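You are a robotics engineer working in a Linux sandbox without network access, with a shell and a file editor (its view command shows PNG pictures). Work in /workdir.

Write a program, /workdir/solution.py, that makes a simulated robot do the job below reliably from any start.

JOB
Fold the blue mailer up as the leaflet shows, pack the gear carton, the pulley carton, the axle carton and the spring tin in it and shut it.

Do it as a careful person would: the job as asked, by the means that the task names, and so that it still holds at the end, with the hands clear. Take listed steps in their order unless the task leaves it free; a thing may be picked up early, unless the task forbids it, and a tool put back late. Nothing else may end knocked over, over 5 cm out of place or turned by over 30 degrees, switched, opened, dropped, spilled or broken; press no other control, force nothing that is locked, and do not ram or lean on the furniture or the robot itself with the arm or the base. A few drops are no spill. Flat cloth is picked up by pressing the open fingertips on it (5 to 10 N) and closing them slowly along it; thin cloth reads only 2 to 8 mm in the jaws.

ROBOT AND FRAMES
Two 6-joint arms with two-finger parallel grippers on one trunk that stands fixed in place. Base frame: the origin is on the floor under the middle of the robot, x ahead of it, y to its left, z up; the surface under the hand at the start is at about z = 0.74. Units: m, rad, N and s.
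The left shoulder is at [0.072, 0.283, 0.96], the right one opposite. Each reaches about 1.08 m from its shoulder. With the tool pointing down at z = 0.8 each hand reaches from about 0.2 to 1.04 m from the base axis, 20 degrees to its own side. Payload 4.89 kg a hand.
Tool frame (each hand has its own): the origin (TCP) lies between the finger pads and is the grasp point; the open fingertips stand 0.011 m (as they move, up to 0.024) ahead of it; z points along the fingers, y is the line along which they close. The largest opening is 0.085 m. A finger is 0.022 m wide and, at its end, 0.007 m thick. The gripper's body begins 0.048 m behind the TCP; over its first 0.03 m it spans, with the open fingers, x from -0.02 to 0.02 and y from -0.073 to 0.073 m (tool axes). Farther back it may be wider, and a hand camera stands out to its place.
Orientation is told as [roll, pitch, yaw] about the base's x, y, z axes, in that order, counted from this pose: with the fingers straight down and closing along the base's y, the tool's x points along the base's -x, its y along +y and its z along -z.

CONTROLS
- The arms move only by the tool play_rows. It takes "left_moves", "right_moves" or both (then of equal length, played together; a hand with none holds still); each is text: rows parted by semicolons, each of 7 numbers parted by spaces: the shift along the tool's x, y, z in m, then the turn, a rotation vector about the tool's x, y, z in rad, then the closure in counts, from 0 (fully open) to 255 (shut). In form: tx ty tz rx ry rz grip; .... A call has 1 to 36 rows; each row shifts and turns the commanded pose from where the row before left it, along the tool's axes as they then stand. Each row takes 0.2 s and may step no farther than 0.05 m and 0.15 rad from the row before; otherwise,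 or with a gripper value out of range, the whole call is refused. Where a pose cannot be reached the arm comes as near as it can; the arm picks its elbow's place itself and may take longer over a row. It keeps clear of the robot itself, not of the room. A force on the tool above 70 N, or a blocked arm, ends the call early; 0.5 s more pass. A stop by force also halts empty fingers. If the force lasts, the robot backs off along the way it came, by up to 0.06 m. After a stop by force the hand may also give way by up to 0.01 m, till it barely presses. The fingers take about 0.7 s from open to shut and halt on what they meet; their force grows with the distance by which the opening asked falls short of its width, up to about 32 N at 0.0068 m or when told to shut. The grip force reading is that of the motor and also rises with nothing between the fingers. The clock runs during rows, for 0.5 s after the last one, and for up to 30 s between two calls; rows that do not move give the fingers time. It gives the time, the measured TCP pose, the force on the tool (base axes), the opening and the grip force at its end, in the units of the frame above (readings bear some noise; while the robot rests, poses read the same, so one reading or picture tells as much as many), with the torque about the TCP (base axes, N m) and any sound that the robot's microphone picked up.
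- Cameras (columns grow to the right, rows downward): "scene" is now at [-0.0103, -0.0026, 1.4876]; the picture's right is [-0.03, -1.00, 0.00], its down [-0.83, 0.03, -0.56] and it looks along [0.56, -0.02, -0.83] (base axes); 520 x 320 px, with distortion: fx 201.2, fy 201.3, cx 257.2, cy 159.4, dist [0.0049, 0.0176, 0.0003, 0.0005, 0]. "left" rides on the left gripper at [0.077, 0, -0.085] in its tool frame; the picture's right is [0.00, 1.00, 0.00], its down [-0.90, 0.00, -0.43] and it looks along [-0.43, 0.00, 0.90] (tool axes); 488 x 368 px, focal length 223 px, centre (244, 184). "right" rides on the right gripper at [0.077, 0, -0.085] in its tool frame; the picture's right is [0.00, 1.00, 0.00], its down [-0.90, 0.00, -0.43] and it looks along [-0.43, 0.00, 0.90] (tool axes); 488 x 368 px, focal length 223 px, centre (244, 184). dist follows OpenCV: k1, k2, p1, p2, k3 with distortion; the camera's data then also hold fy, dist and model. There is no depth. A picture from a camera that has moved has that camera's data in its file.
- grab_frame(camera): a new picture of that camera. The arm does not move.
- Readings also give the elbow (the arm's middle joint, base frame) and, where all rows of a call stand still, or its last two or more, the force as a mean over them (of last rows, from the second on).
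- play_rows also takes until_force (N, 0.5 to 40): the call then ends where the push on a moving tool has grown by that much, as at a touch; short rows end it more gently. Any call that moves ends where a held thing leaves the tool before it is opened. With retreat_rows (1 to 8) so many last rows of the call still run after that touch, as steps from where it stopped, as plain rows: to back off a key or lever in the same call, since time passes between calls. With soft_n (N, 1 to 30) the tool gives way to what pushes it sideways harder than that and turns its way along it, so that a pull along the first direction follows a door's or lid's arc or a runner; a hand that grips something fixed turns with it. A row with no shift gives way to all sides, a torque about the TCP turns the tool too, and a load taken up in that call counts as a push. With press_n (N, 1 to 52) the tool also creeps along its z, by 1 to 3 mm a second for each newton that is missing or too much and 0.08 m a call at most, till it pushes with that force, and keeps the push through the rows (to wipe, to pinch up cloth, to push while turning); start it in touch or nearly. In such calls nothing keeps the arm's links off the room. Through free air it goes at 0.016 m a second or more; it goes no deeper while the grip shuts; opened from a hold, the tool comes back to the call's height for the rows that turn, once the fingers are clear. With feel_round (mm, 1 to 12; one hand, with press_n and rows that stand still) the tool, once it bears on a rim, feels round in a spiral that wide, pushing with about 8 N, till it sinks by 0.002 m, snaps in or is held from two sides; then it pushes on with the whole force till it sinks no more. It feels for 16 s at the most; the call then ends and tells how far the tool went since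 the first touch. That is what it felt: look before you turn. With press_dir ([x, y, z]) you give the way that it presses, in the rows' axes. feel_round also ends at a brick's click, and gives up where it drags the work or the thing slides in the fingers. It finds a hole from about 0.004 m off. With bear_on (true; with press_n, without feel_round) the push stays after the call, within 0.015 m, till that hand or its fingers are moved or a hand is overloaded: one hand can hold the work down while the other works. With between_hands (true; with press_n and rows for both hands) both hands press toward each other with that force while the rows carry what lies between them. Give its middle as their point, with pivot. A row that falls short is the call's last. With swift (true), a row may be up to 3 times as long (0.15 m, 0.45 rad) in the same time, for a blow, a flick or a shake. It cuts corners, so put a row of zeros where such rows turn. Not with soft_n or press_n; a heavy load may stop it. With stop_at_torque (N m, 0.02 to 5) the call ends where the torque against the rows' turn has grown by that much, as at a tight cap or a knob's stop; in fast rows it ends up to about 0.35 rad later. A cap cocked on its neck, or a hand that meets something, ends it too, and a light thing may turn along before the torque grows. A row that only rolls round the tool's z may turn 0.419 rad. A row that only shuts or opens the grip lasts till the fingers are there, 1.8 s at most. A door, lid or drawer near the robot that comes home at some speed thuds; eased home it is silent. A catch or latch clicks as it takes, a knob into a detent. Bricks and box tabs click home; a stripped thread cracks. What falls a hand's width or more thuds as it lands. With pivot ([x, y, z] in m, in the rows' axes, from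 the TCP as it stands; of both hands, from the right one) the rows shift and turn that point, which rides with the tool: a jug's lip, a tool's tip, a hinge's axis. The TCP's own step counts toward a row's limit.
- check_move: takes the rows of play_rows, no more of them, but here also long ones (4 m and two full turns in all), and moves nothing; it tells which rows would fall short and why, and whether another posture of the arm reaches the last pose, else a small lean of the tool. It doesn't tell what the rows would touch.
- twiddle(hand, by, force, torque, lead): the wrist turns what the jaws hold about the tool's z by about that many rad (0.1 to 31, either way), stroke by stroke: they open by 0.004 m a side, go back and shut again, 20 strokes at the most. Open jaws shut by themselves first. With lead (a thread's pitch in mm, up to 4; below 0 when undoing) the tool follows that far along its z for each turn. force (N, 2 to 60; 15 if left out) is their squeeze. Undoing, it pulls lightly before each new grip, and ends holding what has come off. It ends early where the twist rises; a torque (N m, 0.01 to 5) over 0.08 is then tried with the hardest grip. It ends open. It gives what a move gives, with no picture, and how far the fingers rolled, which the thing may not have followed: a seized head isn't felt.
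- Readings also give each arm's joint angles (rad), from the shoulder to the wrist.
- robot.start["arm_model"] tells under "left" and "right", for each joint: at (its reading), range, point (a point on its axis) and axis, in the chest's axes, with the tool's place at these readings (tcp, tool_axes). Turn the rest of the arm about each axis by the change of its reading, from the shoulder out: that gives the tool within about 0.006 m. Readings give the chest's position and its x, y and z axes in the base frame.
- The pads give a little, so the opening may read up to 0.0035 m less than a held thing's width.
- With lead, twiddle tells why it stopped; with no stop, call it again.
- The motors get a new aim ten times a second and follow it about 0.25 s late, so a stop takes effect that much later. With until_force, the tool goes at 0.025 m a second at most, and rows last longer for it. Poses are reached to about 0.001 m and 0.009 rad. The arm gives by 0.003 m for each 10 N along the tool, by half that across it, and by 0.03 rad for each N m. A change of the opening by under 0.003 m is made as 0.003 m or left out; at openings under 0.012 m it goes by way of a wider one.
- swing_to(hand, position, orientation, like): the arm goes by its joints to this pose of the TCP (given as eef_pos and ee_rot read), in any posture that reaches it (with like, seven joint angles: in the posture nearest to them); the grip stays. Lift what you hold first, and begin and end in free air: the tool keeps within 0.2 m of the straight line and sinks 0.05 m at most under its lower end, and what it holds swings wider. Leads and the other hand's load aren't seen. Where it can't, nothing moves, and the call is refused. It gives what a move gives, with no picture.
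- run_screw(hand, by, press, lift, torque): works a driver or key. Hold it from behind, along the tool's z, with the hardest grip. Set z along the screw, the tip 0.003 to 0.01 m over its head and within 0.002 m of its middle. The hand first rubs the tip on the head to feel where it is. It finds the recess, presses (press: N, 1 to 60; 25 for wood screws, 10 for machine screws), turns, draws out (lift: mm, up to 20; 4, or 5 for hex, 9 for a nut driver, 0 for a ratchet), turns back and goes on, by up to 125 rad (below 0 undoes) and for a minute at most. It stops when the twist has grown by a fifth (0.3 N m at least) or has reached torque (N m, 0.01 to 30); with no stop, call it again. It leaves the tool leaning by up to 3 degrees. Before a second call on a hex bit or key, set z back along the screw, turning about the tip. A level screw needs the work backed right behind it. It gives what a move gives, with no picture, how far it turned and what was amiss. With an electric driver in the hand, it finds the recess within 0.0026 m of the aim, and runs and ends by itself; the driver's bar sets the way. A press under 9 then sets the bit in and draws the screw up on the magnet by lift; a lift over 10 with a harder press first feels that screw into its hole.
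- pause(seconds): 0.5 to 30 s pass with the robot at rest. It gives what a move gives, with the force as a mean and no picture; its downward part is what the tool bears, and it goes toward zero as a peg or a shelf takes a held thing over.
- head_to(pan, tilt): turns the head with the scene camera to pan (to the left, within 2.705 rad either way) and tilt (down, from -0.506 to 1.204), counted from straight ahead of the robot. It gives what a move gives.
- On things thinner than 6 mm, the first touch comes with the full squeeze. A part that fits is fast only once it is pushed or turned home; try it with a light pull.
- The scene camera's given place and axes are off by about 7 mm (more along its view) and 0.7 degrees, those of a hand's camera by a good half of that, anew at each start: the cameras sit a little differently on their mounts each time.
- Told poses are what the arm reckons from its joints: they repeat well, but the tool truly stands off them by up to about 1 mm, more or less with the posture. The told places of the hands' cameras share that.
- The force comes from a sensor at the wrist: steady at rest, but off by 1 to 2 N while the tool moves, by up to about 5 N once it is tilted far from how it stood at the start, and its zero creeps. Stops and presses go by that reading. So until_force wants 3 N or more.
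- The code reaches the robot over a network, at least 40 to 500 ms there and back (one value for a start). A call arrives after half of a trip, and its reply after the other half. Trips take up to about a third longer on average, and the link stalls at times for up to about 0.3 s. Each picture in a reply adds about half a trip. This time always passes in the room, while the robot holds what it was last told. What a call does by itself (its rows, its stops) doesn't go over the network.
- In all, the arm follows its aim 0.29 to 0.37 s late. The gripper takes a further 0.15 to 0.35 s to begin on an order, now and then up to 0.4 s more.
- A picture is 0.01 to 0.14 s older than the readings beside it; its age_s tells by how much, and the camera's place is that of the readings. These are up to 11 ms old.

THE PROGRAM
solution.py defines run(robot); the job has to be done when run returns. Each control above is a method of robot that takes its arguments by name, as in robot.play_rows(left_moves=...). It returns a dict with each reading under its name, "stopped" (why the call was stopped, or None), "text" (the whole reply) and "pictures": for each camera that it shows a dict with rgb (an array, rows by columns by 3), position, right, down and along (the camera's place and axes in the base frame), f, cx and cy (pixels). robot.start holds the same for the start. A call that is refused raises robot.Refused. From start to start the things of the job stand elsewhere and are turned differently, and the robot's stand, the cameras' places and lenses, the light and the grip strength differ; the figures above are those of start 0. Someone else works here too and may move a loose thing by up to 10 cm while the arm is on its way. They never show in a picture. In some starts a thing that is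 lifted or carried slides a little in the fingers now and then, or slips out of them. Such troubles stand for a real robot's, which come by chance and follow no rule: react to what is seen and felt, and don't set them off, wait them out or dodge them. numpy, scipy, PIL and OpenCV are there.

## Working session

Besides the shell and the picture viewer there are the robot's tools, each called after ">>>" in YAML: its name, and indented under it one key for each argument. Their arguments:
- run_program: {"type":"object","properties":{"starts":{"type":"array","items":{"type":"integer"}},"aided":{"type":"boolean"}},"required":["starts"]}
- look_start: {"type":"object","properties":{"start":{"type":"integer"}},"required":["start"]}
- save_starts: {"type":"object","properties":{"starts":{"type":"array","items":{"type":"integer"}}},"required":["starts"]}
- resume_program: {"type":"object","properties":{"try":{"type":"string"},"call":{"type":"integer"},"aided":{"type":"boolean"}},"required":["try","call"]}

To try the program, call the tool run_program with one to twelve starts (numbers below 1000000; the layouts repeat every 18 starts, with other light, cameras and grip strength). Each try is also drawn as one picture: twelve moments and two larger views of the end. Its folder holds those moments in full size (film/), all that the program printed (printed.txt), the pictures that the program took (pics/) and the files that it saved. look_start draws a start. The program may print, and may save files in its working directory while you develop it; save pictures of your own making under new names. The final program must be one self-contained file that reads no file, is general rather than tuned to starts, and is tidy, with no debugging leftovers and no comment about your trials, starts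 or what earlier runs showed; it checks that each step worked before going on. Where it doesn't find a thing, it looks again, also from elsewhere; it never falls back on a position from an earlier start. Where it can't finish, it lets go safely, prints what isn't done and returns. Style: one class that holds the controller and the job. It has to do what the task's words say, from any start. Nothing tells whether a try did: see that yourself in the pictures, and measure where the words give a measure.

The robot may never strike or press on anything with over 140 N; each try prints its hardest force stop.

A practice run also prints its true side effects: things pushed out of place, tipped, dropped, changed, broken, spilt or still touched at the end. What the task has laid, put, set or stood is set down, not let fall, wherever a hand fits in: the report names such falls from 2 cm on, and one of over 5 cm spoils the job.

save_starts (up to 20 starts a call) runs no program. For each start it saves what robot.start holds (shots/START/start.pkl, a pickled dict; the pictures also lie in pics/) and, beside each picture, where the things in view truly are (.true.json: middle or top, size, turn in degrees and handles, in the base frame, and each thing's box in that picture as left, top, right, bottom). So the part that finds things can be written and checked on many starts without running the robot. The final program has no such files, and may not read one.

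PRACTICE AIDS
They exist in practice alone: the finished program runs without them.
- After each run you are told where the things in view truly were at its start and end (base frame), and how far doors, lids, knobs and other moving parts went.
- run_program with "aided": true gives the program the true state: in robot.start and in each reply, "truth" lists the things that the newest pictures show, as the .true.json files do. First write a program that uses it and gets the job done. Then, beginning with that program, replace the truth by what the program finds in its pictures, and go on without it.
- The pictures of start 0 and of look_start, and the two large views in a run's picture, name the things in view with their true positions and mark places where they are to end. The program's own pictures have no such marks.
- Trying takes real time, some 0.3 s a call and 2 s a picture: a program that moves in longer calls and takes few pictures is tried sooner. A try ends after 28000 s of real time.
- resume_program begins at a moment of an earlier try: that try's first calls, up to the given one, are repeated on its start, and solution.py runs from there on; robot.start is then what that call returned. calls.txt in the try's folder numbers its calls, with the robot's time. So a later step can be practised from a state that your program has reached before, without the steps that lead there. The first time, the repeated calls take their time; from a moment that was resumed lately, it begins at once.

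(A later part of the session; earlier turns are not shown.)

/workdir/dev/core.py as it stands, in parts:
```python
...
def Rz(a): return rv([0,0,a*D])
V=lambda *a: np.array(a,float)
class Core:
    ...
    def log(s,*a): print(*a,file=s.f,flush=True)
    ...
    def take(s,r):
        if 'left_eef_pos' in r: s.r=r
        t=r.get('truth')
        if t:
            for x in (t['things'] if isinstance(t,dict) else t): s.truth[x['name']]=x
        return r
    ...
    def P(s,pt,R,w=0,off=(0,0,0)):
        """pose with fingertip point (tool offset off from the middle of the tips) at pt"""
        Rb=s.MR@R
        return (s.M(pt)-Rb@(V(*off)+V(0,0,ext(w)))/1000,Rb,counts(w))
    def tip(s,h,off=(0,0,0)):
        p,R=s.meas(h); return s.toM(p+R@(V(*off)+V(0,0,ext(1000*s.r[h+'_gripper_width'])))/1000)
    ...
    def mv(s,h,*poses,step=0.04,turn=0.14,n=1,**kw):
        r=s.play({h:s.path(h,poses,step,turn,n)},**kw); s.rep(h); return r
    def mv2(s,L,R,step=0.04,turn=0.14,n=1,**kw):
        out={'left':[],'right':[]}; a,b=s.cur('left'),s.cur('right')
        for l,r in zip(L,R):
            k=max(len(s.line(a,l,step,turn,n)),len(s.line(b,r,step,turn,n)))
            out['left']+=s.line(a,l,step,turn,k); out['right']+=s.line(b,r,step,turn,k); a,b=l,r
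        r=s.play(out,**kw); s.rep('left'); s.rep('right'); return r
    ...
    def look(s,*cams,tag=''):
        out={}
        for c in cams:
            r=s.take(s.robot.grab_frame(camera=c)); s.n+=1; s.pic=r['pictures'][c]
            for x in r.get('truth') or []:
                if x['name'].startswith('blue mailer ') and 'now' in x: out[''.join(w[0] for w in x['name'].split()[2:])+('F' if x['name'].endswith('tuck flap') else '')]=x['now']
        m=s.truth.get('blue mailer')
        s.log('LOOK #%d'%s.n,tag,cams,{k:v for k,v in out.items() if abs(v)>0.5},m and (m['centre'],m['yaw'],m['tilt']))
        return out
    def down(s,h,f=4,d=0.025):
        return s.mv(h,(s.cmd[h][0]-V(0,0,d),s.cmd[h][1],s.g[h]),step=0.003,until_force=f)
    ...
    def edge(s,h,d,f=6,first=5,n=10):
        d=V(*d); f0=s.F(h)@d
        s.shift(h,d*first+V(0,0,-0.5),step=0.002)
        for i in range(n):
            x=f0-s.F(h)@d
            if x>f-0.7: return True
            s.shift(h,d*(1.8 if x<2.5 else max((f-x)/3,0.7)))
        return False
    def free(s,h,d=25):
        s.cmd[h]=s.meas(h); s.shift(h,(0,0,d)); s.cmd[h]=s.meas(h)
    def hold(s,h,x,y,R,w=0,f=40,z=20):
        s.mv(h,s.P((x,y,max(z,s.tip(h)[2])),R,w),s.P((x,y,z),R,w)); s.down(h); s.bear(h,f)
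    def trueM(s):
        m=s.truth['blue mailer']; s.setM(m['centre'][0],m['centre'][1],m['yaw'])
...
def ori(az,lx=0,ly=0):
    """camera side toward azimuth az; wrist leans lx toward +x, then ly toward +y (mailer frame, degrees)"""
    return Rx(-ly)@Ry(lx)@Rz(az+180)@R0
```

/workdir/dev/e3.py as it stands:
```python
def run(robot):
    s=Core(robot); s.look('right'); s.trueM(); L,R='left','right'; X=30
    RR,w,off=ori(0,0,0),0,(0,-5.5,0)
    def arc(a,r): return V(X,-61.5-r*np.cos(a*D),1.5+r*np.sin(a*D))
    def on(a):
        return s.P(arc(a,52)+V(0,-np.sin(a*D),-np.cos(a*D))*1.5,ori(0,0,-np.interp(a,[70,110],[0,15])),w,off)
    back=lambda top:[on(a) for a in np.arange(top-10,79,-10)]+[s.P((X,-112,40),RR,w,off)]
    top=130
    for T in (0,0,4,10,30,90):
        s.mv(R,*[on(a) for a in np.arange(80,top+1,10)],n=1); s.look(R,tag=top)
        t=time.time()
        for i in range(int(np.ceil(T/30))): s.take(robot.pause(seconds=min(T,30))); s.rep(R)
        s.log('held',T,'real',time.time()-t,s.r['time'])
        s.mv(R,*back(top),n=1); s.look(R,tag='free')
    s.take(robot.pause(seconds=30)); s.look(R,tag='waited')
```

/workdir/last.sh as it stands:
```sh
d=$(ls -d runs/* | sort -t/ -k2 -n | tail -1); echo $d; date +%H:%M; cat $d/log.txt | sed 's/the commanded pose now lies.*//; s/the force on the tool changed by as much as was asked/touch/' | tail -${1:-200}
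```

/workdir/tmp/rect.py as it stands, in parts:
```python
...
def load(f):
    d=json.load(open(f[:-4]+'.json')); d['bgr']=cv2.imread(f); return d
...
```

>>> resume_program:
  try: "017_start10"
  call: 32
  aided: true

```text
start 10: the program ran to its end; ended at 240 s after 33 calls; force stops 0; side effects: mailer is still touched; picture: runs/018_start10/film.png
truly, at the start (base frame, m): blue mailer middle [0.585, -0.127, 0.741], turned -53.0 degrees; gear carton middle [0.314, -0.01, 0.749], turned 73.0 degrees; blue mailer inside top [0.589, -0.124, 0.743], turned -53.0 degrees; pulley carton middle [0.357, 0.105, 0.749], turned -82.0 degrees; axle carton middle [0.559, 0.129, 0.748], turned -146.0 degrees; spring tin middle [0.44, 0.225, 0.749], turned -146.0 degrees; blue mailer front wall middle [0.512, -0.183, 0.741], turned to 0.0 degrees (shut 90.0, open 0.0); blue mailer right front ear middle [0.593, -0.288, 0.741], turned to -0.0 degrees (shut 90.0, open 0.0); blue mailer left front ear middle [0.432, -0.077, 0.741], turned to -0.0 degrees (shut 90.0, open 0.0); blue mailer right outer wall middle [0.671, -0.238, 0.741], turned to 0.0 degrees (shut 90.0, open 0.0); blue mailer left outer wall middle [0.5, -0.016, 0.741], turned to 0.0 degrees (shut 90.0, open 0.0); blue mailer back wall middle [0.659, -0.07, 0.741], turned to -0.0 degrees (shut 90.0, open 0.0); blue mailer left lid wing middle [0.66, 0.081, 0.741], turned to 0.0 degrees (shut 90.0, open 0.0); blue mailer right wall top middle [0.692, -0.266, 0.741], turned to 0.0 degrees (shut 90.0, open 0.0); blue mailer left wall top middle [0.479, 0.012, 0.741], turned to 0.0 degrees (shut 90.0, open 0.0); blue mailer left back ear middle [0.578, 0.034, 0.741], turned to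 0.0 degrees (shut 90.0, open 0.0)
truly, at the end (base frame, m): blue mailer middle [0.588, -0.127, 0.741], turned -52.0 degrees; gear carton middle [0.314, -0.01, 0.749], turned 73.0 degrees; blue mailer inside top [0.591, -0.124, 0.743], turned -52.0 degrees; pulley carton middle [0.357, 0.105, 0.749], turned -82.0 degrees; axle carton middle [0.559, 0.129, 0.748], turned -146.0 degrees; spring tin middle [0.44, 0.225, 0.749], turned -146.0 degrees; blue mailer front wall middle [0.533, -0.169, 0.772], turned to 75.3 degrees (shut 90.0, open 0.0); blue mailer back wall middle [0.662, -0.07, 0.741], turned to 0.0 degrees (shut 90.0, open 0.0); blue mailer right outer wall middle [0.674, -0.237, 0.742], turned to 0.1 degrees (shut 90.0, open 0.0); blue mailer right back ear middle [0.742, -0.175, 0.742], turned to 0.1 degrees (shut 90.0, open 0.0); blue mailer right front ear middle [0.615, -0.274, 0.771], turned to 0.0 degrees (shut 90.0, open 0.0); blue mailer right wall top middle [0.695, -0.265, 0.742], turned to -0.0 degrees (shut 90.0, open 0.0); blue mailer lid middle [0.734, -0.014, 0.742], turned to -0.0 degrees (shut 90.0, open 0.0); blue mailer left front ear middle [0.453, -0.064, 0.771], turned to 0.0 degrees (shut 90.0, open 0.0); blue mailer left back ear middle [0.58, 0.034, 0.742], turned to 0.1 degrees (shut 90.0, open 0.0); blue mailer left outer wall middle [0.503, -0.016, 0.742], turned to 0.0 degrees (shut 90.0, open 0.0)
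truly, parts that move: blue mailer front wall turns from 90 (shut) to 0 (open) degrees: 0 at the start, 0 to 127.9 on the way, 75.3 at the end; blue mailer right front ear turns from 90 (shut) to 0 (open) degrees: -0 at the start, -0 to -0 on the way, 0 at the end; blue mailer left front ear turns from 90 (shut) to 0 (open) degrees: -0 at the start, -0 to -0 on the way, 0 at the end; blue mailer right outer wall turns from 90 (shut) to 0 (open) degrees: 0 at the start, 0 to 0.1 on the way, 0.1 at the end; blue mailer left outer wall turns from 90 (shut) to 0 (open) degrees: 0 at the start, 0 to 0 on the way, 0 at the end; blue mailer back wall turns from 90 (shut) to 0 (open) degrees: -0 at the start, -0 to -0 on the way, 0 at the end; blue mailer left lid wing turns from 90 (shut) to 0 (open) degrees: 0 at the start, 0 to 0 on the way, 0 at the end; blue mailer right wall top turns from 90 (shut) to 0 (open) degrees: 0 at the start, 0 to 0 on the way, -0 at the end
```

```bash
cd /workdir; sh last.sh
```

```text
runs/018_start10
16:42
LOOK #1  ('right',) {'fw': 50.8} ([0.587, -0.126, 0.741], -52.0, 0)
#2 r 30.7 -35.5 41.4 e 0.6 -1.0 0.6 F 1.1 -3.8 1.4 w0 o -4 -2 44
LOOK #3 130 ('right',) {'fw': 127.5} ([0.587, -0.126, 0.741], -52.0, 0)
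held 0 real 4.9114227294921875e-05 41.6
#4 r 29.8 -118.0 40.1 e -0.2 -0.5 0.1 F 0.1 0.7 -0.4 w0 o -4 -2 44
LOOK #5 free ('right',) {'fw': 65.3} ([0.587, -0.126, 0.741], -52.0, 0)
#6 r 30.4 -35.8 41.6 e 0.5 -1.2 0.8 F 0.3 -2.5 2.3 w0 o -4 -2 44
LOOK #7 130 ('right',) {'fw': 127.1} ([0.587, -0.126, 0.741], -52.0, 0)
held 0 real 3.4332275390625e-05 46.8
#8 r 30.6 -118.2 39.3 e 0.6 -0.7 -0.7 F -0.6 0.4 -0.1 w0 o -4 -1 44
LOOK #9 free ('right',) {'fw': 68.8} ([0.587, -0.126, 0.741], -52.0, 0)
#10 r 30.6 -35.5 40.9 e 0.6 -1.0 0.1 F 1.1 -2.6 1.9 w0 o -4 -2 44
LOOK #11 130 ('right',) {'fw': 127.9} ([0.587, -0.126, 0.741], -52.0, 0)
#11 r 30.6 -35.4 40.9 e 0.6 -1.0 0.1 F 1.6 -1.7 1.9 w0 o -3 -2 44
held 4 real 10.54101848602295 56.9
#12 r 30.5 -118.2 40.1 e 0.5 -0.7 0.1 F -0.1 -0.0 -0.2 w0 o -4 -2 44
LOOK #13 free ('right',) {'fw': 74.8} ([0.587, -0.126, 0.741], -52.0, 0)
#14 r 30.2 -35.6 41.3 e 0.3 -1.1 0.5 F 2.1 -1.7 2.8 w0 o -4 -2 44
LOOK #15 130 ('right',) {'fw': 127.6} ([0.587, -0.126, 0.741], -52.0, 0)
#15 r 30.0 -36.0 41.1 e 0.1 -1.4 0.3 F 1.8 -1.1 2.2 w0 o -4 -1 44
held 10 real 12.602420568466187 72.9
#16 r 29.9 -118.3 39.5 e -0.1 -0.9 -0.5 F 0.0 0.5 -0.3 w0 o -3 -1 43
LOOK #17 free ('right',) {'fw': 75.3} ([0.587, -0.126, 0.741], -52.0, 0)
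#18 r 30.4 -35.8 40.7 e 0.4 -1.3 -0.1 F -0.7 -3.3 1.9 w0 o -4 -1 44
LOOK #19 130 ('right',) {'fw': 127.7} ([0.587, -0.126, 0.741], -52.0, 0)
#19 r 30.6 -35.9 40.8 e 0.6 -1.4 -0.0 F 1.3 -2.4 1.8 w0 o -4 -1 44
held 30 real 34.49490928649902 108.7
#20 r 30.2 -118.8 39.0 e 0.3 -1.3 -1.0 F -0.5 0.0 0.2 w0 o -4 -1 44
LOOK #21 free ('right',) {'fw': 75.4} ([0.588, -0.126, 0.741], -52.0, 0)
#22 r 30.7 -35.7 40.6 e 0.7 -1.1 -0.2 F 2.0 -3.2 1.9 w0 o -3 -1 44
LOOK #23 130 ('right',) {'fw': 127.5} ([0.588, -0.126, 0.741], -52.0, 0)
#23 r 30.6 -35.6 40.6 e 0.6 -1.0 -0.2 F 2.0 -2.5 1.9 w0 o -4 -1 44
#23 r 30.6 -35.6 40.6 e 0.6 -1.0 -0.2 F 1.9 -2.3 1.9 w0 o -3 -1 43
#23 r 30.6 -35.6 40.6 e 0.6 -1.0 -0.2 F 2.1 -2.5 1.5 w0 o -4 -1 44
held 90 real 124.96274948120117 205.9
#24 r 29.7 -118.3 39.6 e -0.3 -0.9 -0.4 F -0.8 0.4 0.1 w0 o -4 -0 44
LOOK #25 free ('right',) {'fw': 75.4} ([0.588, -0.126, 0.741], -52.0, 0)
LOOK #26 waited ('right',) {'fw': 75.3} ([0.588, -0.127, 0.741], -52.0, 0)
```

```bash
cd /workdir
python3 -c "
import pickle,json
s=pickle.load(open('shots/10/start.pkl','rb'))
for k,v in s.items():
    if k not in('pictures','text','arm_model'): print(k,v)
for h in s['arm_model']:
    print(h); m=s['arm_model'][h]
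    if isinstance(m,dict):
        for k,v in m.items():
            if isinstance(v,list) and isinstance(v[0],dict):
                for j in v: print('  ',j)
            else: print('  ',k,v)
    else: print(m)
"; grep -rh -i "check_move" runs/00[2-5]*/calls.txt | head -3; grep -h "reach" runs/*/log.txt runs/*/printed.txt | cut -c1-300 | sort | uniq -c | sort -rn | head -12
```

```text
stopped None
time 0.0
left_eef_pos [0.5616, 0.2416, 1.069]
left_ee_rot [0.0, 0.0, 0.0]
left_wrist_force [0.0, 0.0, 0.0]
left_moment [0.0, 0.0, 0.0]
left_gripper_width 0.085
left_grip_force 0.0
left_joint angles [0.087, 0.072, 0.0, 1.688, 1.758, 1.571, 0.087]
left_elbow [0.0892, 0.4101, 1.384]
right_eef_pos [0.5333, -0.172, 1.0754]
right_ee_rot [0.0, 0.0, 0.0]
right_wrist_force [0.0, 0.0, 0.0]
right_moment [0.0, 0.0, 0.0]
right_gripper_width 0.085
right_grip_force 0.1
right_joint angles [0.229, 0.073, 0.0, 1.669, 1.742, 1.571, 0.229]
right_elbow [0.0881, -0.4058, 1.3842]
chest position [0.0001, -0.0001, 0.96]
chest axes [[1.0, 0.0, 0.0], [0.0, 1.0, 0.0], [0.0, 0.0, 1.0]]
head pan, tilt [0.003, 1.009]
left
   at [0.08727, 0.07086, 0.0, 1.68704, 1.75772, 1.5701, 0.08762]
   range [[-2.96706, 2.96706], [-1.65806, 1.95477], [0.0, 0.0], [0.03491, 2.86234], [-1.15192, 4.76475], [-2.96706, 2.96706], [-3.05433, 3.05433]]
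   point [[0.06, 0.42, 0.0], [0.048, 0.2825, 0.0], [0.048, 0.2825, 0.0], [0.0893, 0.4104, 0.4239], [0.473, 0.3769, 0.3511], [0.462, 0.2504, 0.3511], [0.5616, 0.2416, 0.2511]]
   axis [[0.0, 0.0, -1.0], [0.0871, 0.9962, 0.0], [0.0, 0.0, 0.0], [0.0871, 0.9962, 0.0], [-0.0871, -0.9962, 0.0], [0.9962, -0.0871, -0.0001], [0.0002, 0.0006, 1.0]]
   slides [False, False, False, False, False, False, False]
   tcp [0.5616, 0.2415, 0.109]
   tool_axes [[-1.0, -0.0004, 0.0002], [-0.0004, 1.0, -0.0006], [-0.0002, -0.0006, -1.0]]
right
   at [0.22899, 0.07243, 0.0, 1.66888, 1.74201, 1.57045, 0.22864]
   range [[-2.96706, 2.96706], [-1.65806, 1.95477], [0.0, 0.0], [0.03491, 2.86234], [-1.15192, 4.76475], [-2.96706, 2.96706], [-3.05433, 3.05433]]
   point [[0.06, -0.42, 0.0], [0.0287, -0.2856, 0.0], [0.0287, -0.2856, 0.0], [0.0884, -0.4062, 0.4239], [0.4646, -0.3185, 0.3573], [0.4358, -0.1948, 0.3573], [0.5332, -0.1721, 0.2574]]
   axis [[0.0, 0.0, 1.0], [-0.227, 0.9739, 0.0], [0.0, 0.0, 0.0], [-0.227, 0.9739, 0.0], [0.227, -0.9739, 0.0], [-0.9739, -0.227, -0.0005], [0.0004, 0.0005, -1.0]]
   slides [False, False, False, False, False, False, False]
   tcp [0.5333, -0.172, 0.1153]
   tool_axes [[-1.0, -0.0003, -0.0004], [-0.0003, 1.0, 0.0005], [0.0004, 0.0005, -1.0]]
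      2    ! right hand out of reach, approached as far as the arm can: row 9 (row 9: joint 6 at its end (1 is at the shoulder); short by 0.001 m and 0.105 rad)
      1   #18 t23 r tip [ 69.6 -95.8  34.3] err [-0.5 28.3 -3.2] 17.2 F [-0.4 -0.8  0.1] w40.0 right hand out of reach, approached as far as the arm can: row 2 (row 2: the arm would meet the robot's body; short by 0.009 m and 0.0 rad)
      1   #12 t18 r tip [ 69.2 -95.6  29.1] err [-0.8  1.2 -0. ] 9.7 F [ 0.4 -0.1 -0.1] w40.0 right hand out of reach, approached as far as the arm can: row 1 (row 1: the arm would meet the robot's body; short by 0.003 m and 0.035 rad)
      1   #10 t16 r tip [ 69.2 -95.7  29.1] err [-0.8  0.1  8.8] 2.7 F [ 0.3 -0.2 -0.6] w40.0 right hand out of reach, approached as far as the arm can: row 3 (row 3: the arm would meet the robot's body; short by 0.003 m and 0.035 rad)
```

```bash
cd /workdir; cat > dev/steps.py <<'E'
L,R='left','right'
FACE=(0,-5.5,0)
def front(s,W=R,X=-85):
    RR=ori(0)
    s.mv(W,s.P((X,-130,max(40,s.tip(W)[2])),RR,0,FACE),s.P((X,-130,7),RR,0,FACE))
    s.down(W); s.edge(W,(0,1,0),f=14)
    t=s.tip(W,FACE); r=-61.5-t[1]-4.5; s.log('edge',t)
    def arc(a,r): return V(X,-61.5-r*np.cos(a*D),1.5+r*np.sin(a*D))
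    def at(a,r,d): return s.P(arc(a,r)-V(0,0,d),RR,0,FACE)
    def on(a,x=X): return s.P(arc(a,52)+V(x-X,-np.sin(a*D),-np.cos(a*D))*V(1,1.5,1.5),ori(0,0,-np.interp(a,[70,110],[0,15])),0,FACE)
    s.mv(W,*[at(b,r,2+b/20) for b in (3,6,9,12,15,18)]); s.look(W,tag=18)
    s.mv(W,*[at(b,r,2+b/20) for b in (21,24,29,32,37,40)]); a=s.look(W,tag=40)
    if a.get('fw',0)<20: return False
    s.mv(W,at(50,62,6),at(60,62,9),on(80),on(90),n=2)
    s.mv(W,*[on(a,np.interp(a,[100,140],[X,X+15])) for a in range(100,161,10)],n=2)
    s.take(s.robot.pause(seconds=6)); s.look(W,tag=160)
    s.mv(W,*[on(a) for a in (140,120,100,80)],s.P((X,-100,60),RR,0,FACE),s.P((X,-100,110),RR,0,FACE)); s.look(W,tag='free')
    return True
def back(s,W=R,X=-115):
    OFF=(0,5.5,0); y0=229.5; n=V(np.sin(20*D),-np.cos(20*D),0)
    RR=ori(20)
    s.mv(W,s.P((X+40,-60,120),ori(0)),s.P(V(X,y0,60)-6*n,RR,0,OFF),s.P(V(X,y0,7)-6*n,RR,0,OFF))
    s.down(W); s.edge(W,n,f=7)
    t=s.tip(W,OFF); s.log('edge',t); r=t[1]-61.5-3.5; X=t[0]+0.7
    def arc(a,r,x): return V(x,61.5+r*np.cos(a*D),1.5+r*np.sin(a*D))
    def at(a,r,d): return s.P(arc(a,r,X)-V(0,0,d),ori(np.interp(a,[10,60],[20,0]),-np.interp(a,[0,30],[0,8]),0),0,OFF)
    def on(a,r,x,ly=0): return s.P(arc(a,r,x)+V(0,np.sin(a*D),-np.cos(a*D))*1.5,ori(0,0,ly),0,OFF)
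    s.mv(W,*[at(b,r,2+b/10) for b in (1,2,4,6,8,10)]); s.look(W,tag=10)
    s.mv(W,*[at(b,r-b/10+1,2+b/10) for b in (13,16,20,25,30)]); a=s.look(W,tag=30)
    if a.get('bw',0)<10 and a.get('l',0)<3: return False
    s.mv(W,*[at(b,r-2,b/5) for b in (38,46,54,62,70)]); s.look(W,tag=70)
    s.mv(W,on(85,150,X,10),on(100,145,X,20),on(115,140,X,15)); s.look(W,'scene',tag=115)
    s.mv(W,on(120,100,-95,10),on(125,52,-80,10),step=0.015); s.look(W,tag=125)
    s.mv(W,*[on(a,52,-80,10) for a in (135,145,153,160)],n=2)
    s.take(s.robot.pause(seconds=6)); s.look(W,'scene',tag=160)
    s.mv(W,on(140,52,-80,10),on(120,52,-80,20),on(100,52,-80,30),on(80,55,-80,35),s.P((-80,160,100),ori(0,0,10)),s.P((-80,160,270),ori(0))); s.look(W,'scene',tag='free')
    return True
E
cat > dev/e4.py <<'E'
def run(robot):
    s=Core(robot); s.trueM(); s.log('start',time.time())
    RL=ori(180,-30,0)
    s.mv2([s.P((-178,0,100),RL,70)],[s.P((-30,-130,100),ori(0))])
    s.hold(L,-178,0,RL,70,f=45)
    front(s); s.trueM()
    back(s); s.log('end',time.time())
E
cat dev/core.py dev/steps.py dev/e4.py > solution.py
```

```text
(no output)
```

>>> run_program:
  starts: [10,17]
  aided: true

```text
start 10: the program ran to its end; ended at 76 s after 45 calls; force stops 0; side effects: mailer left inner is still touched; picture: runs/019_start10/film.png
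truly, at the start (base frame, m): blue mailer middle [0.585, -0.127, 0.741], turned -53.0 degrees; gear carton middle [0.314, -0.01, 0.749], turned 73.0 degrees; blue mailer inside top [0.589, -0.124, 0.743], turned -53.0 degrees; pulley carton middle [0.357, 0.105, 0.749], turned -82.0 degrees; axle carton middle [0.559, 0.129, 0.748], turned -146.0 degrees; spring tin middle [0.44, 0.225, 0.749], turned -146.0 degrees; blue mailer front wall middle [0.512, -0.183, 0.741], turned to 0.0 degrees (shut 90.0, open 0.0); blue mailer right front ear middle [0.593, -0.288, 0.741], turned to -0.0 degrees (shut 90.0, open 0.0); blue mailer left front ear middle [0.432, -0.077, 0.741], turned to -0.0 degrees (shut 90.0, open 0.0); blue mailer right outer wall middle [0.671, -0.238, 0.741], turned to 0.0 degrees (shut 90.0, open 0.0); blue mailer left outer wall middle [0.5, -0.016, 0.741], turned to 0.0 degrees (shut 90.0, open 0.0); blue mailer back wall middle [0.659, -0.07, 0.741], turned to -0.0 degrees (shut 90.0, open 0.0); blue mailer left lid wing middle [0.66, 0.081, 0.741], turned to 0.0 degrees (shut 90.0, open 0.0); blue mailer right wall top middle [0.692, -0.266, 0.741], turned to 0.0 degrees (shut 90.0, open 0.0); blue mailer left wall top middle [0.479, 0.012, 0.741], turned to 0.0 degrees (shut 90.0, open 0.0); blue mailer left back ear middle [0.578, 0.034, 0.741], turned to 0.0 degrees (shut 90.0, open 0.0)
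truly, at the end (base frame, m): blue mailer middle [0.587, -0.126, 0.743], turned -52.0 degrees; gear carton middle [0.314, -0.01, 0.749], turned 73.0 degrees; blue mailer inside top [0.59, -0.124, 0.745], turned -52.0 degrees; pulley carton middle [0.357, 0.105, 0.749], turned -82.0 degrees; axle carton middle [0.559, 0.129, 0.748], turned -146.0 degrees; spring tin middle [0.44, 0.225, 0.749], turned -146.0 degrees; blue mailer left wall top middle [0.48, 0.012, 0.741], turned to -0.3 degrees (shut 90.0, open 0.0); blue mailer left inner wall middle [0.459, 0.039, 0.741], turned to 1.8 degrees (shut 90.0, open 0.0); blue mailer left outer wall middle [0.501, -0.016, 0.742], turned to -1.4 degrees (shut 90.0, open 0.0); blue mailer left front ear middle [0.451, -0.066, 0.773], turned to -17.2 degrees (shut 90.0, open 0.0); blue mailer left back ear middle [0.579, 0.034, 0.742], turned to 0.3 degrees (shut 90.0, open 0.0); blue mailer left lid wing middle [0.66, 0.082, 0.749], turned to 1.1 degrees (shut 90.0, open 0.0); blue mailer front wall middle [0.538, -0.165, 0.774], turned to 88.5 degrees (shut 90.0, open 0.0); blue mailer back wall middle [0.661, -0.07, 0.742], turned to -1.4 degrees (shut 90.0, open 0.0); blue mailer lid middle [0.733, -0.014, 0.748], turned to 8.1 degrees (shut 90.0, open 0.0); blue mailer tuck flap middle [0.802, 0.039, 0.759], turned to -0.0 degrees (shut 90.0, open 0.0)
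truly, parts that move: blue mailer front wall turns from 90 (shut) to 0 (open) degrees: 0 at the start, 0 to 151.6 on the way, 88.5 at the end; blue mailer right front ear turns from 90 (shut) to 0 (open) degrees: -0 at the start, -40.6 to -0 on the way, -17.2 at the end; blue mailer left front ear turns from 90 (shut) to 0 (open) degrees: -0 at the start, -40.6 to -0 on the way, -17.2 at the end; blue mailer right outer wall turns from 90 (shut) to 0 (open) degrees: 0 at the start, -0.7 to 0 on the way, -0.6 at the end; blue mailer left outer wall turns from 90 (shut) to 0 (open) degrees: 0 at the start, -2.4 to 0.1 on the way, -1.4 at the end; blue mailer back wall turns from 90 (shut) to 0 (open) degrees: -0 at the start, -1.5 to 12.3 on the way, -1.4 at the end; blue mailer left lid wing turns from 90 (shut) to 0 (open) degrees: 0 at the start, 0 to 2.6 on the way, 1.1 at the end; blue mailer right wall top turns from 90 (shut) to 0 (open) degrees: 0 at the start, 0 to 0 on the way, 0 at the end

start 17: the program ran to its end; ended at 69 s after 45 calls; force stops 0; side effects: mailer left inner is still touched; picture: runs/019_start17/film.png
truly, at the start (base frame, m): blue mailer middle [0.641, -0.185, 0.741], turned -50.0 degrees; gear carton middle [0.388, -0.051, 0.749], turned 14.0 degrees; blue mailer inside top [0.644, -0.183, 0.743], turned -50.0 degrees; pulley carton middle [0.378, 0.073, 0.749], turned 45.0 degrees; axle carton middle [0.432, 0.202, 0.748], turned -108.0 degrees; spring tin middle [0.466, 0.111, 0.749], turned -35.0 degrees; leaflet middle [0.831, 0.212, 0.873], turned -41.0 degrees; blue mailer front wall middle [0.57, -0.245, 0.741], turned to 0.0 degrees (shut 90.0, open 0.0); blue mailer right front ear middle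 [0.655, -0.346, 0.741], turned to -0.0 degrees (shut 90.0, open 0.0); blue mailer right outer wall middle [0.731, -0.293, 0.741], turned to 0.0 degrees (shut 90.0, open 0.0); blue mailer right wall top middle [0.753, -0.32, 0.741], turned to 0.0 degrees (shut 90.0, open 0.0); blue mailer left front ear middle [0.486, -0.142, 0.741], turned to -0.0 degrees (shut 90.0, open 0.0); blue mailer back wall middle [0.713, -0.126, 0.741], turned to -0.0 degrees (shut 90.0, open 0.0); blue mailer right inner wall middle [0.775, -0.346, 0.741], turned to 0.0 degrees (shut 90.0, open 0.0); blue mailer left lid wing middle [0.707, 0.026, 0.741], turned to 0.0 degrees (shut 90.0, open 0.0); blue mailer left outer wall middle [0.552, -0.078, 0.741], turned to 0.0 degrees (shut 90.0, open 0.0)
truly, at the end (base frame, m): blue mailer middle [0.643, -0.184, 0.743], turned -50.0 degrees; gear carton middle [0.388, -0.051, 0.749], turned 14.0 degrees; blue mailer inside top [0.646, -0.182, 0.745], turned -50.0 degrees; pulley carton middle [0.378, 0.073, 0.749], turned 45.0 degrees; axle carton middle [0.432, 0.202, 0.748], turned -108.0 degrees; spring tin middle [0.466, 0.111, 0.749], turned -35.0 degrees; blue mailer left wall top middle [0.531, -0.05, 0.741], turned to -0.2 degrees (shut 90.0, open 0.0); blue mailer left inner wall middle [0.508, -0.024, 0.741], turned to 1.8 degrees (shut 90.0, open 0.0); blue mailer left outer wall middle [0.553, -0.077, 0.742], turned to -1.4 degrees (shut 90.0, open 0.0); blue mailer left front ear middle [0.488, -0.142, 0.75], turned to -0.0 degrees (shut 90.0, open 0.0); blue mailer left back ear middle [0.628, -0.024, 0.742], turned to 0.4 degrees (shut 90.0, open 0.0); blue mailer left lid wing middle [0.707, 0.027, 0.75], turned to 0.9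 degrees (shut 90.0, open 0.0); blue mailer front wall middle [0.573, -0.243, 0.75], turned to 12.4 degrees (shut 90.0, open 0.0); blue mailer back wall middle [0.715, -0.124, 0.742], turned to -1.4 degrees (shut 90.0, open 0.0); blue mailer lid middle [0.784, -0.065, 0.749], turned to 9.0 degrees (shut 90.0, open 0.0); blue mailer tuck flap middle [0.85, -0.009, 0.761], turned to -0.0 degrees (shut 90.0, open 0.0)
truly, parts that move: blue mailer front wall turns from 90 (shut) to 0 (open) degrees: 0 at the start, 0 to 33.7 on the way, 12.4 at the end; blue mailer right front ear turns from 90 (shut) to 0 (open) degrees: -0 at the start, -0 to -0 on the way, -0 at the end; blue mailer right outer wall turns from 90 (shut) to 0 (open) degrees: 0 at the start, -0.7 to 0 on the way, -0.7 at the end; blue mailer right wall top turns from 90 (shut) to 0 (open) degrees: 0 at the start, 0 to 0 on the way, 0 at the end; blue mailer left front ear turns from 90 (shut) to 0 (open) degrees: -0 at the start, -0 to -0 on the way, -0 at the end; blue mailer back wall turns from 90 (shut) to 0 (open) degrees: -0 at the start, -1.6 to 13.5 on the way, -1.4 at the end; blue mailer right inner wall turns from 90 (shut) to 0 (open) degrees: 0 at the start, 0 to 0 on the way, 0 at the end; blue mailer left lid wing turns from 90 (shut) to 0 (open) degrees: 0 at the start, 0 to 3 on the way, 0.9 at the end
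```

```bash
cd /workdir; ls runs | tail -2; for d in $(ls -d runs/* | tail -2); do cat $d/log.txt | sed 's/the commanded pose now lies.*//'; done
```

```text
019_start10
019_start17
start 1798303761.1430044
#1 l -177.3 0.1 100.3 e 0.8 0.1 0.2 F -0.5 -0.1 1.7 w71 o 1 0 -0
#1 r -29.9 -129.7 99.6 e 0.0 0.2 -0.4 F 0.5 0.2 -0.1 w0 o -0 -0 2
#2 l -177.5 -0.0 20.1 e 0.6 -0.0 -0.0 F 0.7 0.1 1.0 w71 o 0 1 -0
#3* l -177.4 0.0 8.2 e 0.6 0.0 0.0 F -0.0 0.1 1.7 w71 o 0 1 -0
#4 l -177.5 0.1 7.0 e 1.0 0.2 -2.3 F -3.0 -0.7 42.8 w74 o -0 1 -1
#5 r -85.4 -136.1 6.7 e -0.5 -0.7 -0.3 F -0.2 -0.1 0.1 w0 o -3 -1 45
#6* r -85.3 -135.5 -0.5 e -0.3 -0.0 0.0 F -0.6 -0.2 -0.6 w0 o -3 -0 45
#7 r -85.4 -130.6 -0.5 e -0.4 -0.1 0.5 F -1.2 -1.1 1.8 w0 o -3 -1 45
#8 r -85.4 -130.2 -0.3 e -0.4 -1.4 0.7 F -0.3 -4.3 2.5 w0 o -3 -1 45
#9 r -85.2 -129.5 -0.2 e -0.2 -3.9 0.8 F -1.4 -10.0 4.7 w0 o -3 -1 45
#10 r -85.1 -129.2 -0.2 e -0.1 -4.9 0.8 F 1.1 -12.1 5.1 w0 o -3 -1 44
#11 r -85.1 -128.7 -0.4 e -0.1 -5.1 0.6 F -0.5 -14.4 5.6 w0 o -2 -1 45
edge [ -85.1497 -123.2214   -0.4642]
#12 r -84.3 -126.5 13.9 e 0.6 -4.7 -2.4 F 3.0 -12.9 -1.6 w0 o -3 0 45
LOOK #13 18 ('right',) {'liw': 2.1, 'low': -2.4, 'fw': 10.9} ([0.587, -0.126, 0.744], -52.0, 0)
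#14 r -84.1 -116.6 33.6 e 0.8 -5.4 -0.7 F 3.3 -13.7 2.5 w0 o -3 0 45
LOOK #15 40 ('right',) {'lwt': -1.5, 'liw': 1.7, 'fw': 33.4} ([0.588, -0.125, 0.742], -52.0, 0)
#16 r -85.2 -68.9 60.9 e -0.2 -0.6 8.1 F 0.8 -6.1 19.8 w0 o -3 0 45
#17 r -72.0 -23.3 29.2 e -1.9 -4.9 10.0 F -4.7 -18.1 27.2 w0 o -1 1 44
LOOK #18 160 ('right',) {'lwt': -1.5, 'liw': 1.7, 'lfe': -40.6, 'fw': 151.6, 'rfe': -40.6} ([0.588, -0.125, 0.741], -52.0, 0)
#19 r -85.1 -105.6 109.4 e -0.2 -0.2 -0.6 F -0.5 0.9 -0.9 w0 o -2 1 45
LOOK #20 free ('right',) {'lwt': -1.5, 'liw': 1.7, 'lfe': -17.2, 'fw': 88.5, 'rfe': -17.2} ([0.588, -0.125, 0.742], -52.0, 0)
#21 r -119.9 240.4 7.8 e -1.1 0.0 0.8 F -0.4 0.2 0.0 w0 o -3 1 45
#22* r -119.9 240.3 -0.2 e -1.0 -0.1 0.0 F 0.4 1.1 1.7 w0 o -2 0 45
#23 r -118.8 236.2 -0.2 e -1.7 0.4 0.5 F -2.3 3.8 1.1 w0 o -2 0 45
#24 r -118.3 235.7 -0.2 e -1.6 1.0 0.5 F -2.2 4.9 0.8 w0 o -2 0 45
#25 r -118.1 235.4 -0.2 e -1.6 1.5 0.5 F -1.4 7.1 0.0 w0 o -2 -0 45
#26 r -118.0 235.5 0.0 e -1.7 2.2 0.7 F -1.8 7.3 0.4 w0 o -2 -0 45
edge [-116.0883  230.2921   -0.0482]
#27 r -117.2 232.2 28.0 e 0.1 2.4 0.9 F 0.5 9.4 0.2 w0 o -2 -0 45
LOOK #28 10 ('right',) {'lwt': -1.5, 'liw': 1.7, 'llw': 2.0, 'lfe': -17.2, 'l': 6.1, 'bw': 5.7} ([0.587, -0.126, 0.742], -52.0, 0)
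#29 r -117.2 210.4 78.9 e -0.7 1.8 1.0 F -0.8 7.1 1.7 w0 o -1 0 45
LOOK #30 30 ('right',) {'lwt': -1.5, 'liw': 1.7, 'llw': 2.6, 'lfe': -17.2, 'l': 25.3, 'bw': 12.2, 'fw': 88.5} ([0.587, -0.126, 0.741], -52.0, 0)
#31 r -115.5 122.0 139.9 e -0.1 -1.0 -1.0 F -0.5 0.5 0.1 w0 o -1 0 44
LOOK #32 70 ('right',) {'liw': 1.9, 'low': -1.5, 'lfe': -17.2, 'llw': 1.1, 'fw': 88.5, 'bw': -1.5, 'l': 8.1} ([0.587, -0.126, 0.743], -52.0, 0)
#33 r -115.3 8.6 126.0 e 0.1 -0.5 -1.6 F -1.6 0.5 -1.0 w0 o -0 -0 44
LOOK #35 115 ('right', 'scene') {'liw': 1.9, 'low': -1.4, 'lfe': -17.2, 'fw': 88.5, 'llw': 1.1, 'bw': -1.5, 'l': 8.1, 'rfe': -17.2} ([0.587, -0.126, 0.743], -52.0, 0)
#36 r -80.1 38.2 43.0 e -0.0 -0.1 -1.0 F -1.2 -0.3 -0.2 w0 o -1 -1 45
LOOK #37 125 ('right',) {'liw': 1.8, 'low': -1.4, 'lfe': -17.2, 'bw': -1.4, 'fw': 88.5, 'llw': 1.1, 'l': 8.1} ([0.587, -0.126, 0.743], -52.0, 0)
#38 r -79.9 18.7 18.6 e 0.1 0.1 -1.2 F -1.5 0.4 -0.5 w0 o -0 -1 45
LOOK #40 160 ('right', 'scene') {'liw': 1.8, 'low': -1.4, 'lfe': -17.2, 'bw': -1.4, 'fw': 88.5, 'llw': 1.1, 'l': 8.1, 'row': -0.6} ([0.587, -0.126, 0.743], -52.0, 0)
#41 r -79.7 160.0 268.9 e 0.3 -0.0 -1.1 F -0.5 0.0 -0.3 w0 o -1 -1 45
LOOK #43 free ('right', 'scene') {'liw': 1.8, 'low': -1.4, 'lfe': -17.2, 'llw': 1.1, 'fw': 88.5, 'bw': -1.4, 'l': 8.1} ([0.587, -0.126, 0.743], -52.0, 0)
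end 1798303887.2727466
start 1798303761.1428902
#1 l -178.0 -0.9 100.5 e 0.0 -0.9 0.5 F 1.0 0.3 0.4 w70 o -0 -1 1
#1 r -30.4 -129.8 100.3 e -0.4 0.3 0.3 F -0.0 -0.6 0.7 w0 o 1 0 0
#2 l -177.6 -0.4 20.3 e 0.5 -0.4 0.3 F 2.1 0.2 0.7 w70 o -0 -0 0
#3* l -177.7 -0.0 7.9 e 0.4 -0.0 0.0 F 1.0 0.1 1.1 w70 o -0 -0 0
#4 l -177.5 0.2 7.1 e 1.1 0.3 -2.4 F -1.6 -1.4 40.9 w75 o 0 -0 0
#5 r -86.4 -136.1 8.3 e -1.3 -0.5 1.3 F -0.0 -0.5 0.7 w0 o -2 -3 46
#6* r -86.1 -136.0 -1.0 e -1.1 -0.4 0.0 F 0.2 -0.2 1.3 w0 o -2 -2 45
#7 r -86.1 -131.6 -0.7 e -1.1 -1.0 0.8 F -0.2 -1.4 1.6 w0 o -2 -2 45
#8 r -86.0 -130.0 -0.6 e -1.0 -1.1 0.9 F -0.6 -2.3 1.7 w0 o -2 -2 45
#9 r -85.9 -129.5 -0.6 e -0.9 -2.4 0.9 F -0.7 -6.3 2.5 w0 o -2 -2 45
#10 r -85.8 -128.6 -0.7 e -0.8 -4.0 0.8 F 1.5 -12.0 3.1 w0 o -1 -2 45
#11 r -85.7 -128.6 -0.7 e -0.7 -4.6 0.8 F 1.4 -11.9 3.1 w0 o -2 -1 45
#12 r -85.5 -127.8 -0.7 e -0.5 -4.6 0.8 F 1.8 -13.7 3.2 w0 o -2 -1 45
edge [ -85.4522 -122.3054   -0.795 ]
#13 r -84.9 -125.3 14.8 e 0.0 -4.4 -1.2 F 3.0 -13.4 -2.1 w0 o -2 -1 45
LOOK #14 18 ('right',) {'lwt': 0.8, 'liw': 2.2, 'low': -2.7, 'fw': 11.5} ([0.644, -0.183, 0.745], -50.0, 0)
#15 r -84.6 -115.1 33.9 e 0.3 -4.6 0.2 F 2.6 -12.3 2.2 w0 o -1 0 45
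LOOK #16 40 ('right',) {'lwt': -1.5, 'liw': 1.7, 'fw': 33.7} ([0.645, -0.183, 0.742], -49.0, 0)
#17 r -85.7 -69.0 51.9 e -0.8 -0.4 -0.9 F -0.2 -0.1 0.2 w0 o -2 -0 45
#18 r -69.9 -18.8 18.5 e 0.1 -0.3 -0.7 F -1.0 -0.4 1.0 w0 o -1 -1 45
LOOK #19 160 ('right',) {'lwt': -1.5, 'liw': 1.7, 'fw': 12.5} ([0.644, -0.183, 0.742], -49.0, 0)
#20 r -85.0 -105.9 108.8 e -0.0 -0.3 -1.2 F -0.2 0.1 -0.1 w0 o -1 0 45
LOOK #21 free ('right',) {'lwt': -1.5, 'liw': 1.7, 'fw': 12.5} ([0.644, -0.183, 0.742], -49.0, 0)
#22 r -118.9 239.3 5.7 e 0.1 -1.0 -1.3 F -0.3 -0.3 0.9 w0 o -2 -0 45
#23* r -118.6 240.1 -0.6 e 0.4 -0.2 0.0 F 0.3 0.2 1.5 w0 o -1 -0 45
#24 r -118.0 236.5 -0.6 e -0.7 0.8 0.5 F -1.7 4.6 0.3 w0 o -1 -0 45
#25 r -117.8 236.4 -0.5 e -0.7 1.3 0.6 F -1.8 5.1 0.1 w0 o -1 -0 45
#26 r -117.7 236.1 -0.6 e -0.9 1.7 0.5 F -1.5 7.4 -0.6 w0 o -1 -1 45
edge [-115.8257  230.9602   -0.6379]
#27 r -116.5 232.6 28.1 e 0.6 2.3 0.9 F -1.6 8.4 0.9 w0 o -1 -1 45
LOOK #28 10 ('right',) {'lwt': -1.5, 'liw': 1.7, 'llw': 2.1, 'l': 6.3, 'bw': 5.8} ([0.644, -0.184, 0.742], -50.0, 0)
#29 r -116.1 210.8 80.0 e 0.1 1.7 1.7 F -0.3 6.7 1.9 w0 o -0 -1 45
LOOK #30 30 ('right',) {'lwt': -1.5, 'liw': 1.7, 'llw': 3.0, 'l': 24.7, 'bw': 13.5} ([0.643, -0.184, 0.742], -50.0, 0)
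#31 r -114.8 123.0 141.0 e 0.3 -0.1 -0.5 F -0.5 0.8 -0.2 w0 o -1 -0 45
LOOK #32 70 ('right',) {'liw': 1.9, 'low': -1.5, 'llw': 1.0, 'bw': -1.6, 'l': 9.0, 'fw': 12.4} ([0.643, -0.184, 0.743], -50.0, 0)
#33 r -114.8 9.0 127.9 e 0.3 0.2 0.2 F 0.3 -0.1 -0.7 w0 o -1 -0 46
LOOK #35 115 ('right', 'scene') {'liw': 1.9, 'low': -1.5, 'llw': 1.0, 'bw': -1.5, 'fw': 12.4, 'l': 9.0, 'row': -0.7} ([0.643, -0.184, 0.743], -50.0, 0)
#36 r -79.5 38.0 44.0 e 0.6 -0.3 -0.0 F 0.2 -0.5 -0.1 w0 o -1 -2 46
LOOK #37 125 ('right',) {'liw': 1.8, 'low': -1.5, 'bw': -1.5, 'llw': 1.0, 'fw': 12.4, 'l': 9.0} ([0.643, -0.184, 0.743], -50.0, 0)
#38 r -79.4 18.5 20.1 e 0.7 -0.1 0.3 F 0.2 -0.5 -0.6 w0 o -1 -1 45
LOOK #40 160 ('right', 'scene') {'liw': 1.8, 'low': -1.4, 'bw': -1.5, 'fw': 12.4, 'llw': 0.9, 'l': 9.0, 'row': -0.7} ([0.643, -0.184, 0.743], -50.0, 0)
#41 r -79.6 160.6 269.6 e 0.4 0.7 -0.4 F -0.1 -0.4 -0.7 w0 o -0 -0 45
LOOK #43 free ('right', 'scene') {'liw': 1.8, 'low': -1.4, 'llw': 0.9, 'fw': 12.4, 'bw': -1.4, 'l': 9.0} ([0.643, -0.184, 0.743], -50.0, 0)
end 1798303872.9450583
```

```bash
cd /workdir
cat > dev/steps.py <<'E'
L,R='left','right'
FACE=(0,-5.5,0)
def yo(Rm,d,k): return (0,np.sign(Rm[:,1]@V(*d))*k,0)
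def front(s,W=R,X=-85):
    RR=ori(0)
    s.mv(W,s.P((X,-130,max(40,s.tip(W)[2])),RR,0,FACE),s.P((X,-130,7),RR,0,FACE))
    s.down(W); z0=s.tip(W)[2]; s.edge(W,(0,1,0),f=14)
    t=s.tip(W,FACE); r=-61.5-t[1]-4.5; s.log('edge',t)
    def arc(a,r): return V(X,-61.5-r*np.cos(a*D),1.5+r*np.sin(a*D))
    def at(a,r,d): return s.P(arc(a,r)-V(0,0,d),RR,0,FACE)
    def on(a,x=X): return s.P(arc(a,52)+V(x-X,-np.sin(a*D),-np.cos(a*D))*V(1,1.5,1.5),ori(0,0,-np.interp(a,[70,110],[0,15])),0,FACE)
    s.mv(W,*[at(b,r,2+b/20) for b in range(3,40,3)],*[at(39,r,4)]*8); s.look(W,tag=39)
    s.mv(W,at(30,66,4),at(15,70,4),s.P((X,-130,z0+1.5),RR,0,FACE)); s.look(W,tag='rest')
    s.mv(W,*[at(b,np.interp(b,[12,50],[62,61]),np.interp(b,[12,50],[13,9])) for b in (12,16,20,25,30,35,40,45,50)]); s.look(W,tag=50)
    s.mv(W,at(60,62,9),at(70,63,10),on(80),on(90),n=2)
    s.mv(W,*[on(a,np.interp(a,[100,140],[X,X+15])) for a in (100,110,120,130,140,150,162)],n=2)
    s.take(s.robot.pause(seconds=7)); s.look(W,tag=160)
    s.mv(W,*[on(a) for a in (140,120,100,80)],s.P((X,-100,60),RR,0,FACE),s.P((X,-100,110),RR,0,FACE)); s.look(W,tag='free')
    return True
def back(s,W=R,X=-115):
    OFF=(0,5.5,0); y0=229.5; n=V(np.sin(20*D),-np.cos(20*D),0)
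    RR=ori(20)
    s.mv(W,s.P((X+40,-60,120),ori(0)),s.P(V(X,y0,60)-6*n,RR,0,OFF),s.P(V(X,y0,7)-6*n,RR,0,OFF))
    s.down(W); z0=s.tip(W)[2]; s.edge(W,n,f=7)
    t=s.tip(W,OFF); s.log('edge',t); r0=t[1]-61.5; r=r0-3; X=t[0]+0.7
    def arc(a,r,x): return V(x,61.5+r*np.cos(a*D),1.5+r*np.sin(a*D))
    def at(a,r,d): return s.P(arc(a,r,X)-V(0,0,d),ori(np.interp(a,[10,60],[20,0]),-np.interp(a,[0,30],[0,8]),0),0,OFF)
    def on(a,r,x,ly=0): return s.P(arc(a,r,x)+V(0,np.sin(a*D),-np.cos(a*D))*1.5,ori(0,0,ly),0,OFF)
    s.mv(W,*[at(b,r-max(b-10,0)/10,2+b/10) for b in (1,2,4,6,8,10,13,16,20,24,28,28,28,28,28,28,28,28,28)]); s.look(W,tag=28)
    s.mv(W,at(24,r0+5,3),at(12,r0+8,3),at(0,r0+6,-z0)); s.look(W,tag='rest')
    s.mv(W,*[at(b,r0-0.5-(b-5)*0.13,np.interp(b,[5,40,70],[14,12,16])) for b in (5,7,10,14,18,23,28,34,40)]); s.look(W,tag=40)
    s.mv(W,*[at(b,r0-0.5-(b-5)*0.13,np.interp(b,[5,40,70],[14,12,16])) for b in (46,52,58,64,70)]); s.look(W,tag=70)
    s.mv(W,s.P((X,75,125),ori(0,0,15),0,OFF),s.P((-95,58,90),ori(0,0,15),0,OFF),step=0.015); s.look(W,tag='W3')
    s.mv(W,on(115,54,-80,10),step=0.01); s.look(W,tag=115)
    s.mv(W,*[on(a,52,-80,5) for a in (125,135,145,153,162)],n=2)
    s.take(s.robot.pause(seconds=7)); s.look(W,'scene',tag=160)
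    s.mv(W,on(140,52,-80,10),on(120,52,-80,10),on(100,52,-80,20),on(80,55,-80,20),s.P((-80,160,100),ori(0,0,10)),s.P((-80,170,270),ori(0))); s.look(W,'scene',tag='free')
    return True
def holdbase(s,H,sx,f=30):
    """holder on the base, away from side sx"""
    s.hold(H,-40*sx,-10,ori(90+90*sx,-20*sx,0),0,f=f,z=16)
def ear(s,W,sx,sy,top=145):
    def pose(f,z=35,r=38):
        e=V(sx*np.cos(f*D),-sy*np.sin(f*D),0); n=V(sx*np.sin(f*D),sy*np.cos(f*D),0)
        if sy<0: Rm=ori(-90); rho=11*abs(n[1])+6*abs(n[0])
        else:
            g=np.clip(f,0,90); lean=np.interp(f,[20,90],[35,15]); az=-g if sx>0 else 180+g
            Rm=Rz(az)@ori(0,lean,0); rho=6*abs(np.cos((f-g)*D))+11*abs(np.sin((f-g)*D))
        return s.P(V(105*sx,61.5*sy,z)+r*e+(1.5+rho)*n,Rm,0)
    return pose
def ears(s,W,sx,top=148):
    p=ear(s,W,sx,-1)
    s.mv(W,p(-35,110),p(-35),*[p(f) for f in range(-20,top,15)],p(top),step=0.01); s.take(s.robot.pause(seconds=6)); s.look(W,tag='ear')
    s.mv(W,p(120),p(90),p(70),p(60,90)); s.look(W,tag='free')
    p=ear(s,W,sx,1)
    s.mv(W,p(20,90,80),p(-10,60,80),p(-30,35,60),p(-35),*[p(f) for f in range(-20,top,15)],p(top),step=0.015); s.take(s.robot.pause(seconds=6)); s.look(W,tag='ear')
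    s.mv(W,p(120),p(90),p(70),p(60,110)); s.look(W,tag='free')
E
cat > dev/e4.py <<'E'
def run(robot):
    s=Core(robot); s.trueM()
    RL=ori(180,-30,0)
    s.mv2([s.P((-178,0,100),RL,70)],[s.P((-30,-130,100),ori(0))])
    s.hold(L,-178,0,RL,70,f=45)
    front(s); s.trueM()
    back(s); s.trueM()
    s.mv(R,s.P((200,170,270),ori(0)),s.P((200,-80,200),ori(-90)))
    s.free(L,120); s.look(R,tag='mid'); s.trueM()
    holdbase(s,L,1); ears(s,R,1); s.look('scene')
E
cat > last.sh <<'E'
# last.sh [pattern] [starts regex]: logs of the last run
n=$(ls runs | sed 's/_.*//' | sort -n | tail -1); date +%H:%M
for d in runs/${n}_start${2:-*}; do echo $d; cat $d/log.txt | sed "s/the commanded pose now lies.*//; s/'//g; s/LOOK //; s/([a-z, ]*) //; s/: /:/g" | grep -E "${1:-.}"; done
E
sed -i "s/if abs(v)>0.5}/if abs(v)>2.5}/; s/m and (m\['centre'\],m\['yaw'\],m\['tilt'\]))/m and '@%.0f %.0f %.0f y%.0f t%.0f'%(*s.toM(m['centre']),m['yaw'],m['tilt']))/" dev/core.py
sed -i "s/s=Core(robot); s.look('right'); s.trueM()/s=Core(robot); s.trueM(); s.look('right')/" dev/e3.py
cat dev/core.py dev/steps.py dev/e4.py > solution.py; python3 -m py_compile solution.py
```

```text
(no output)
```

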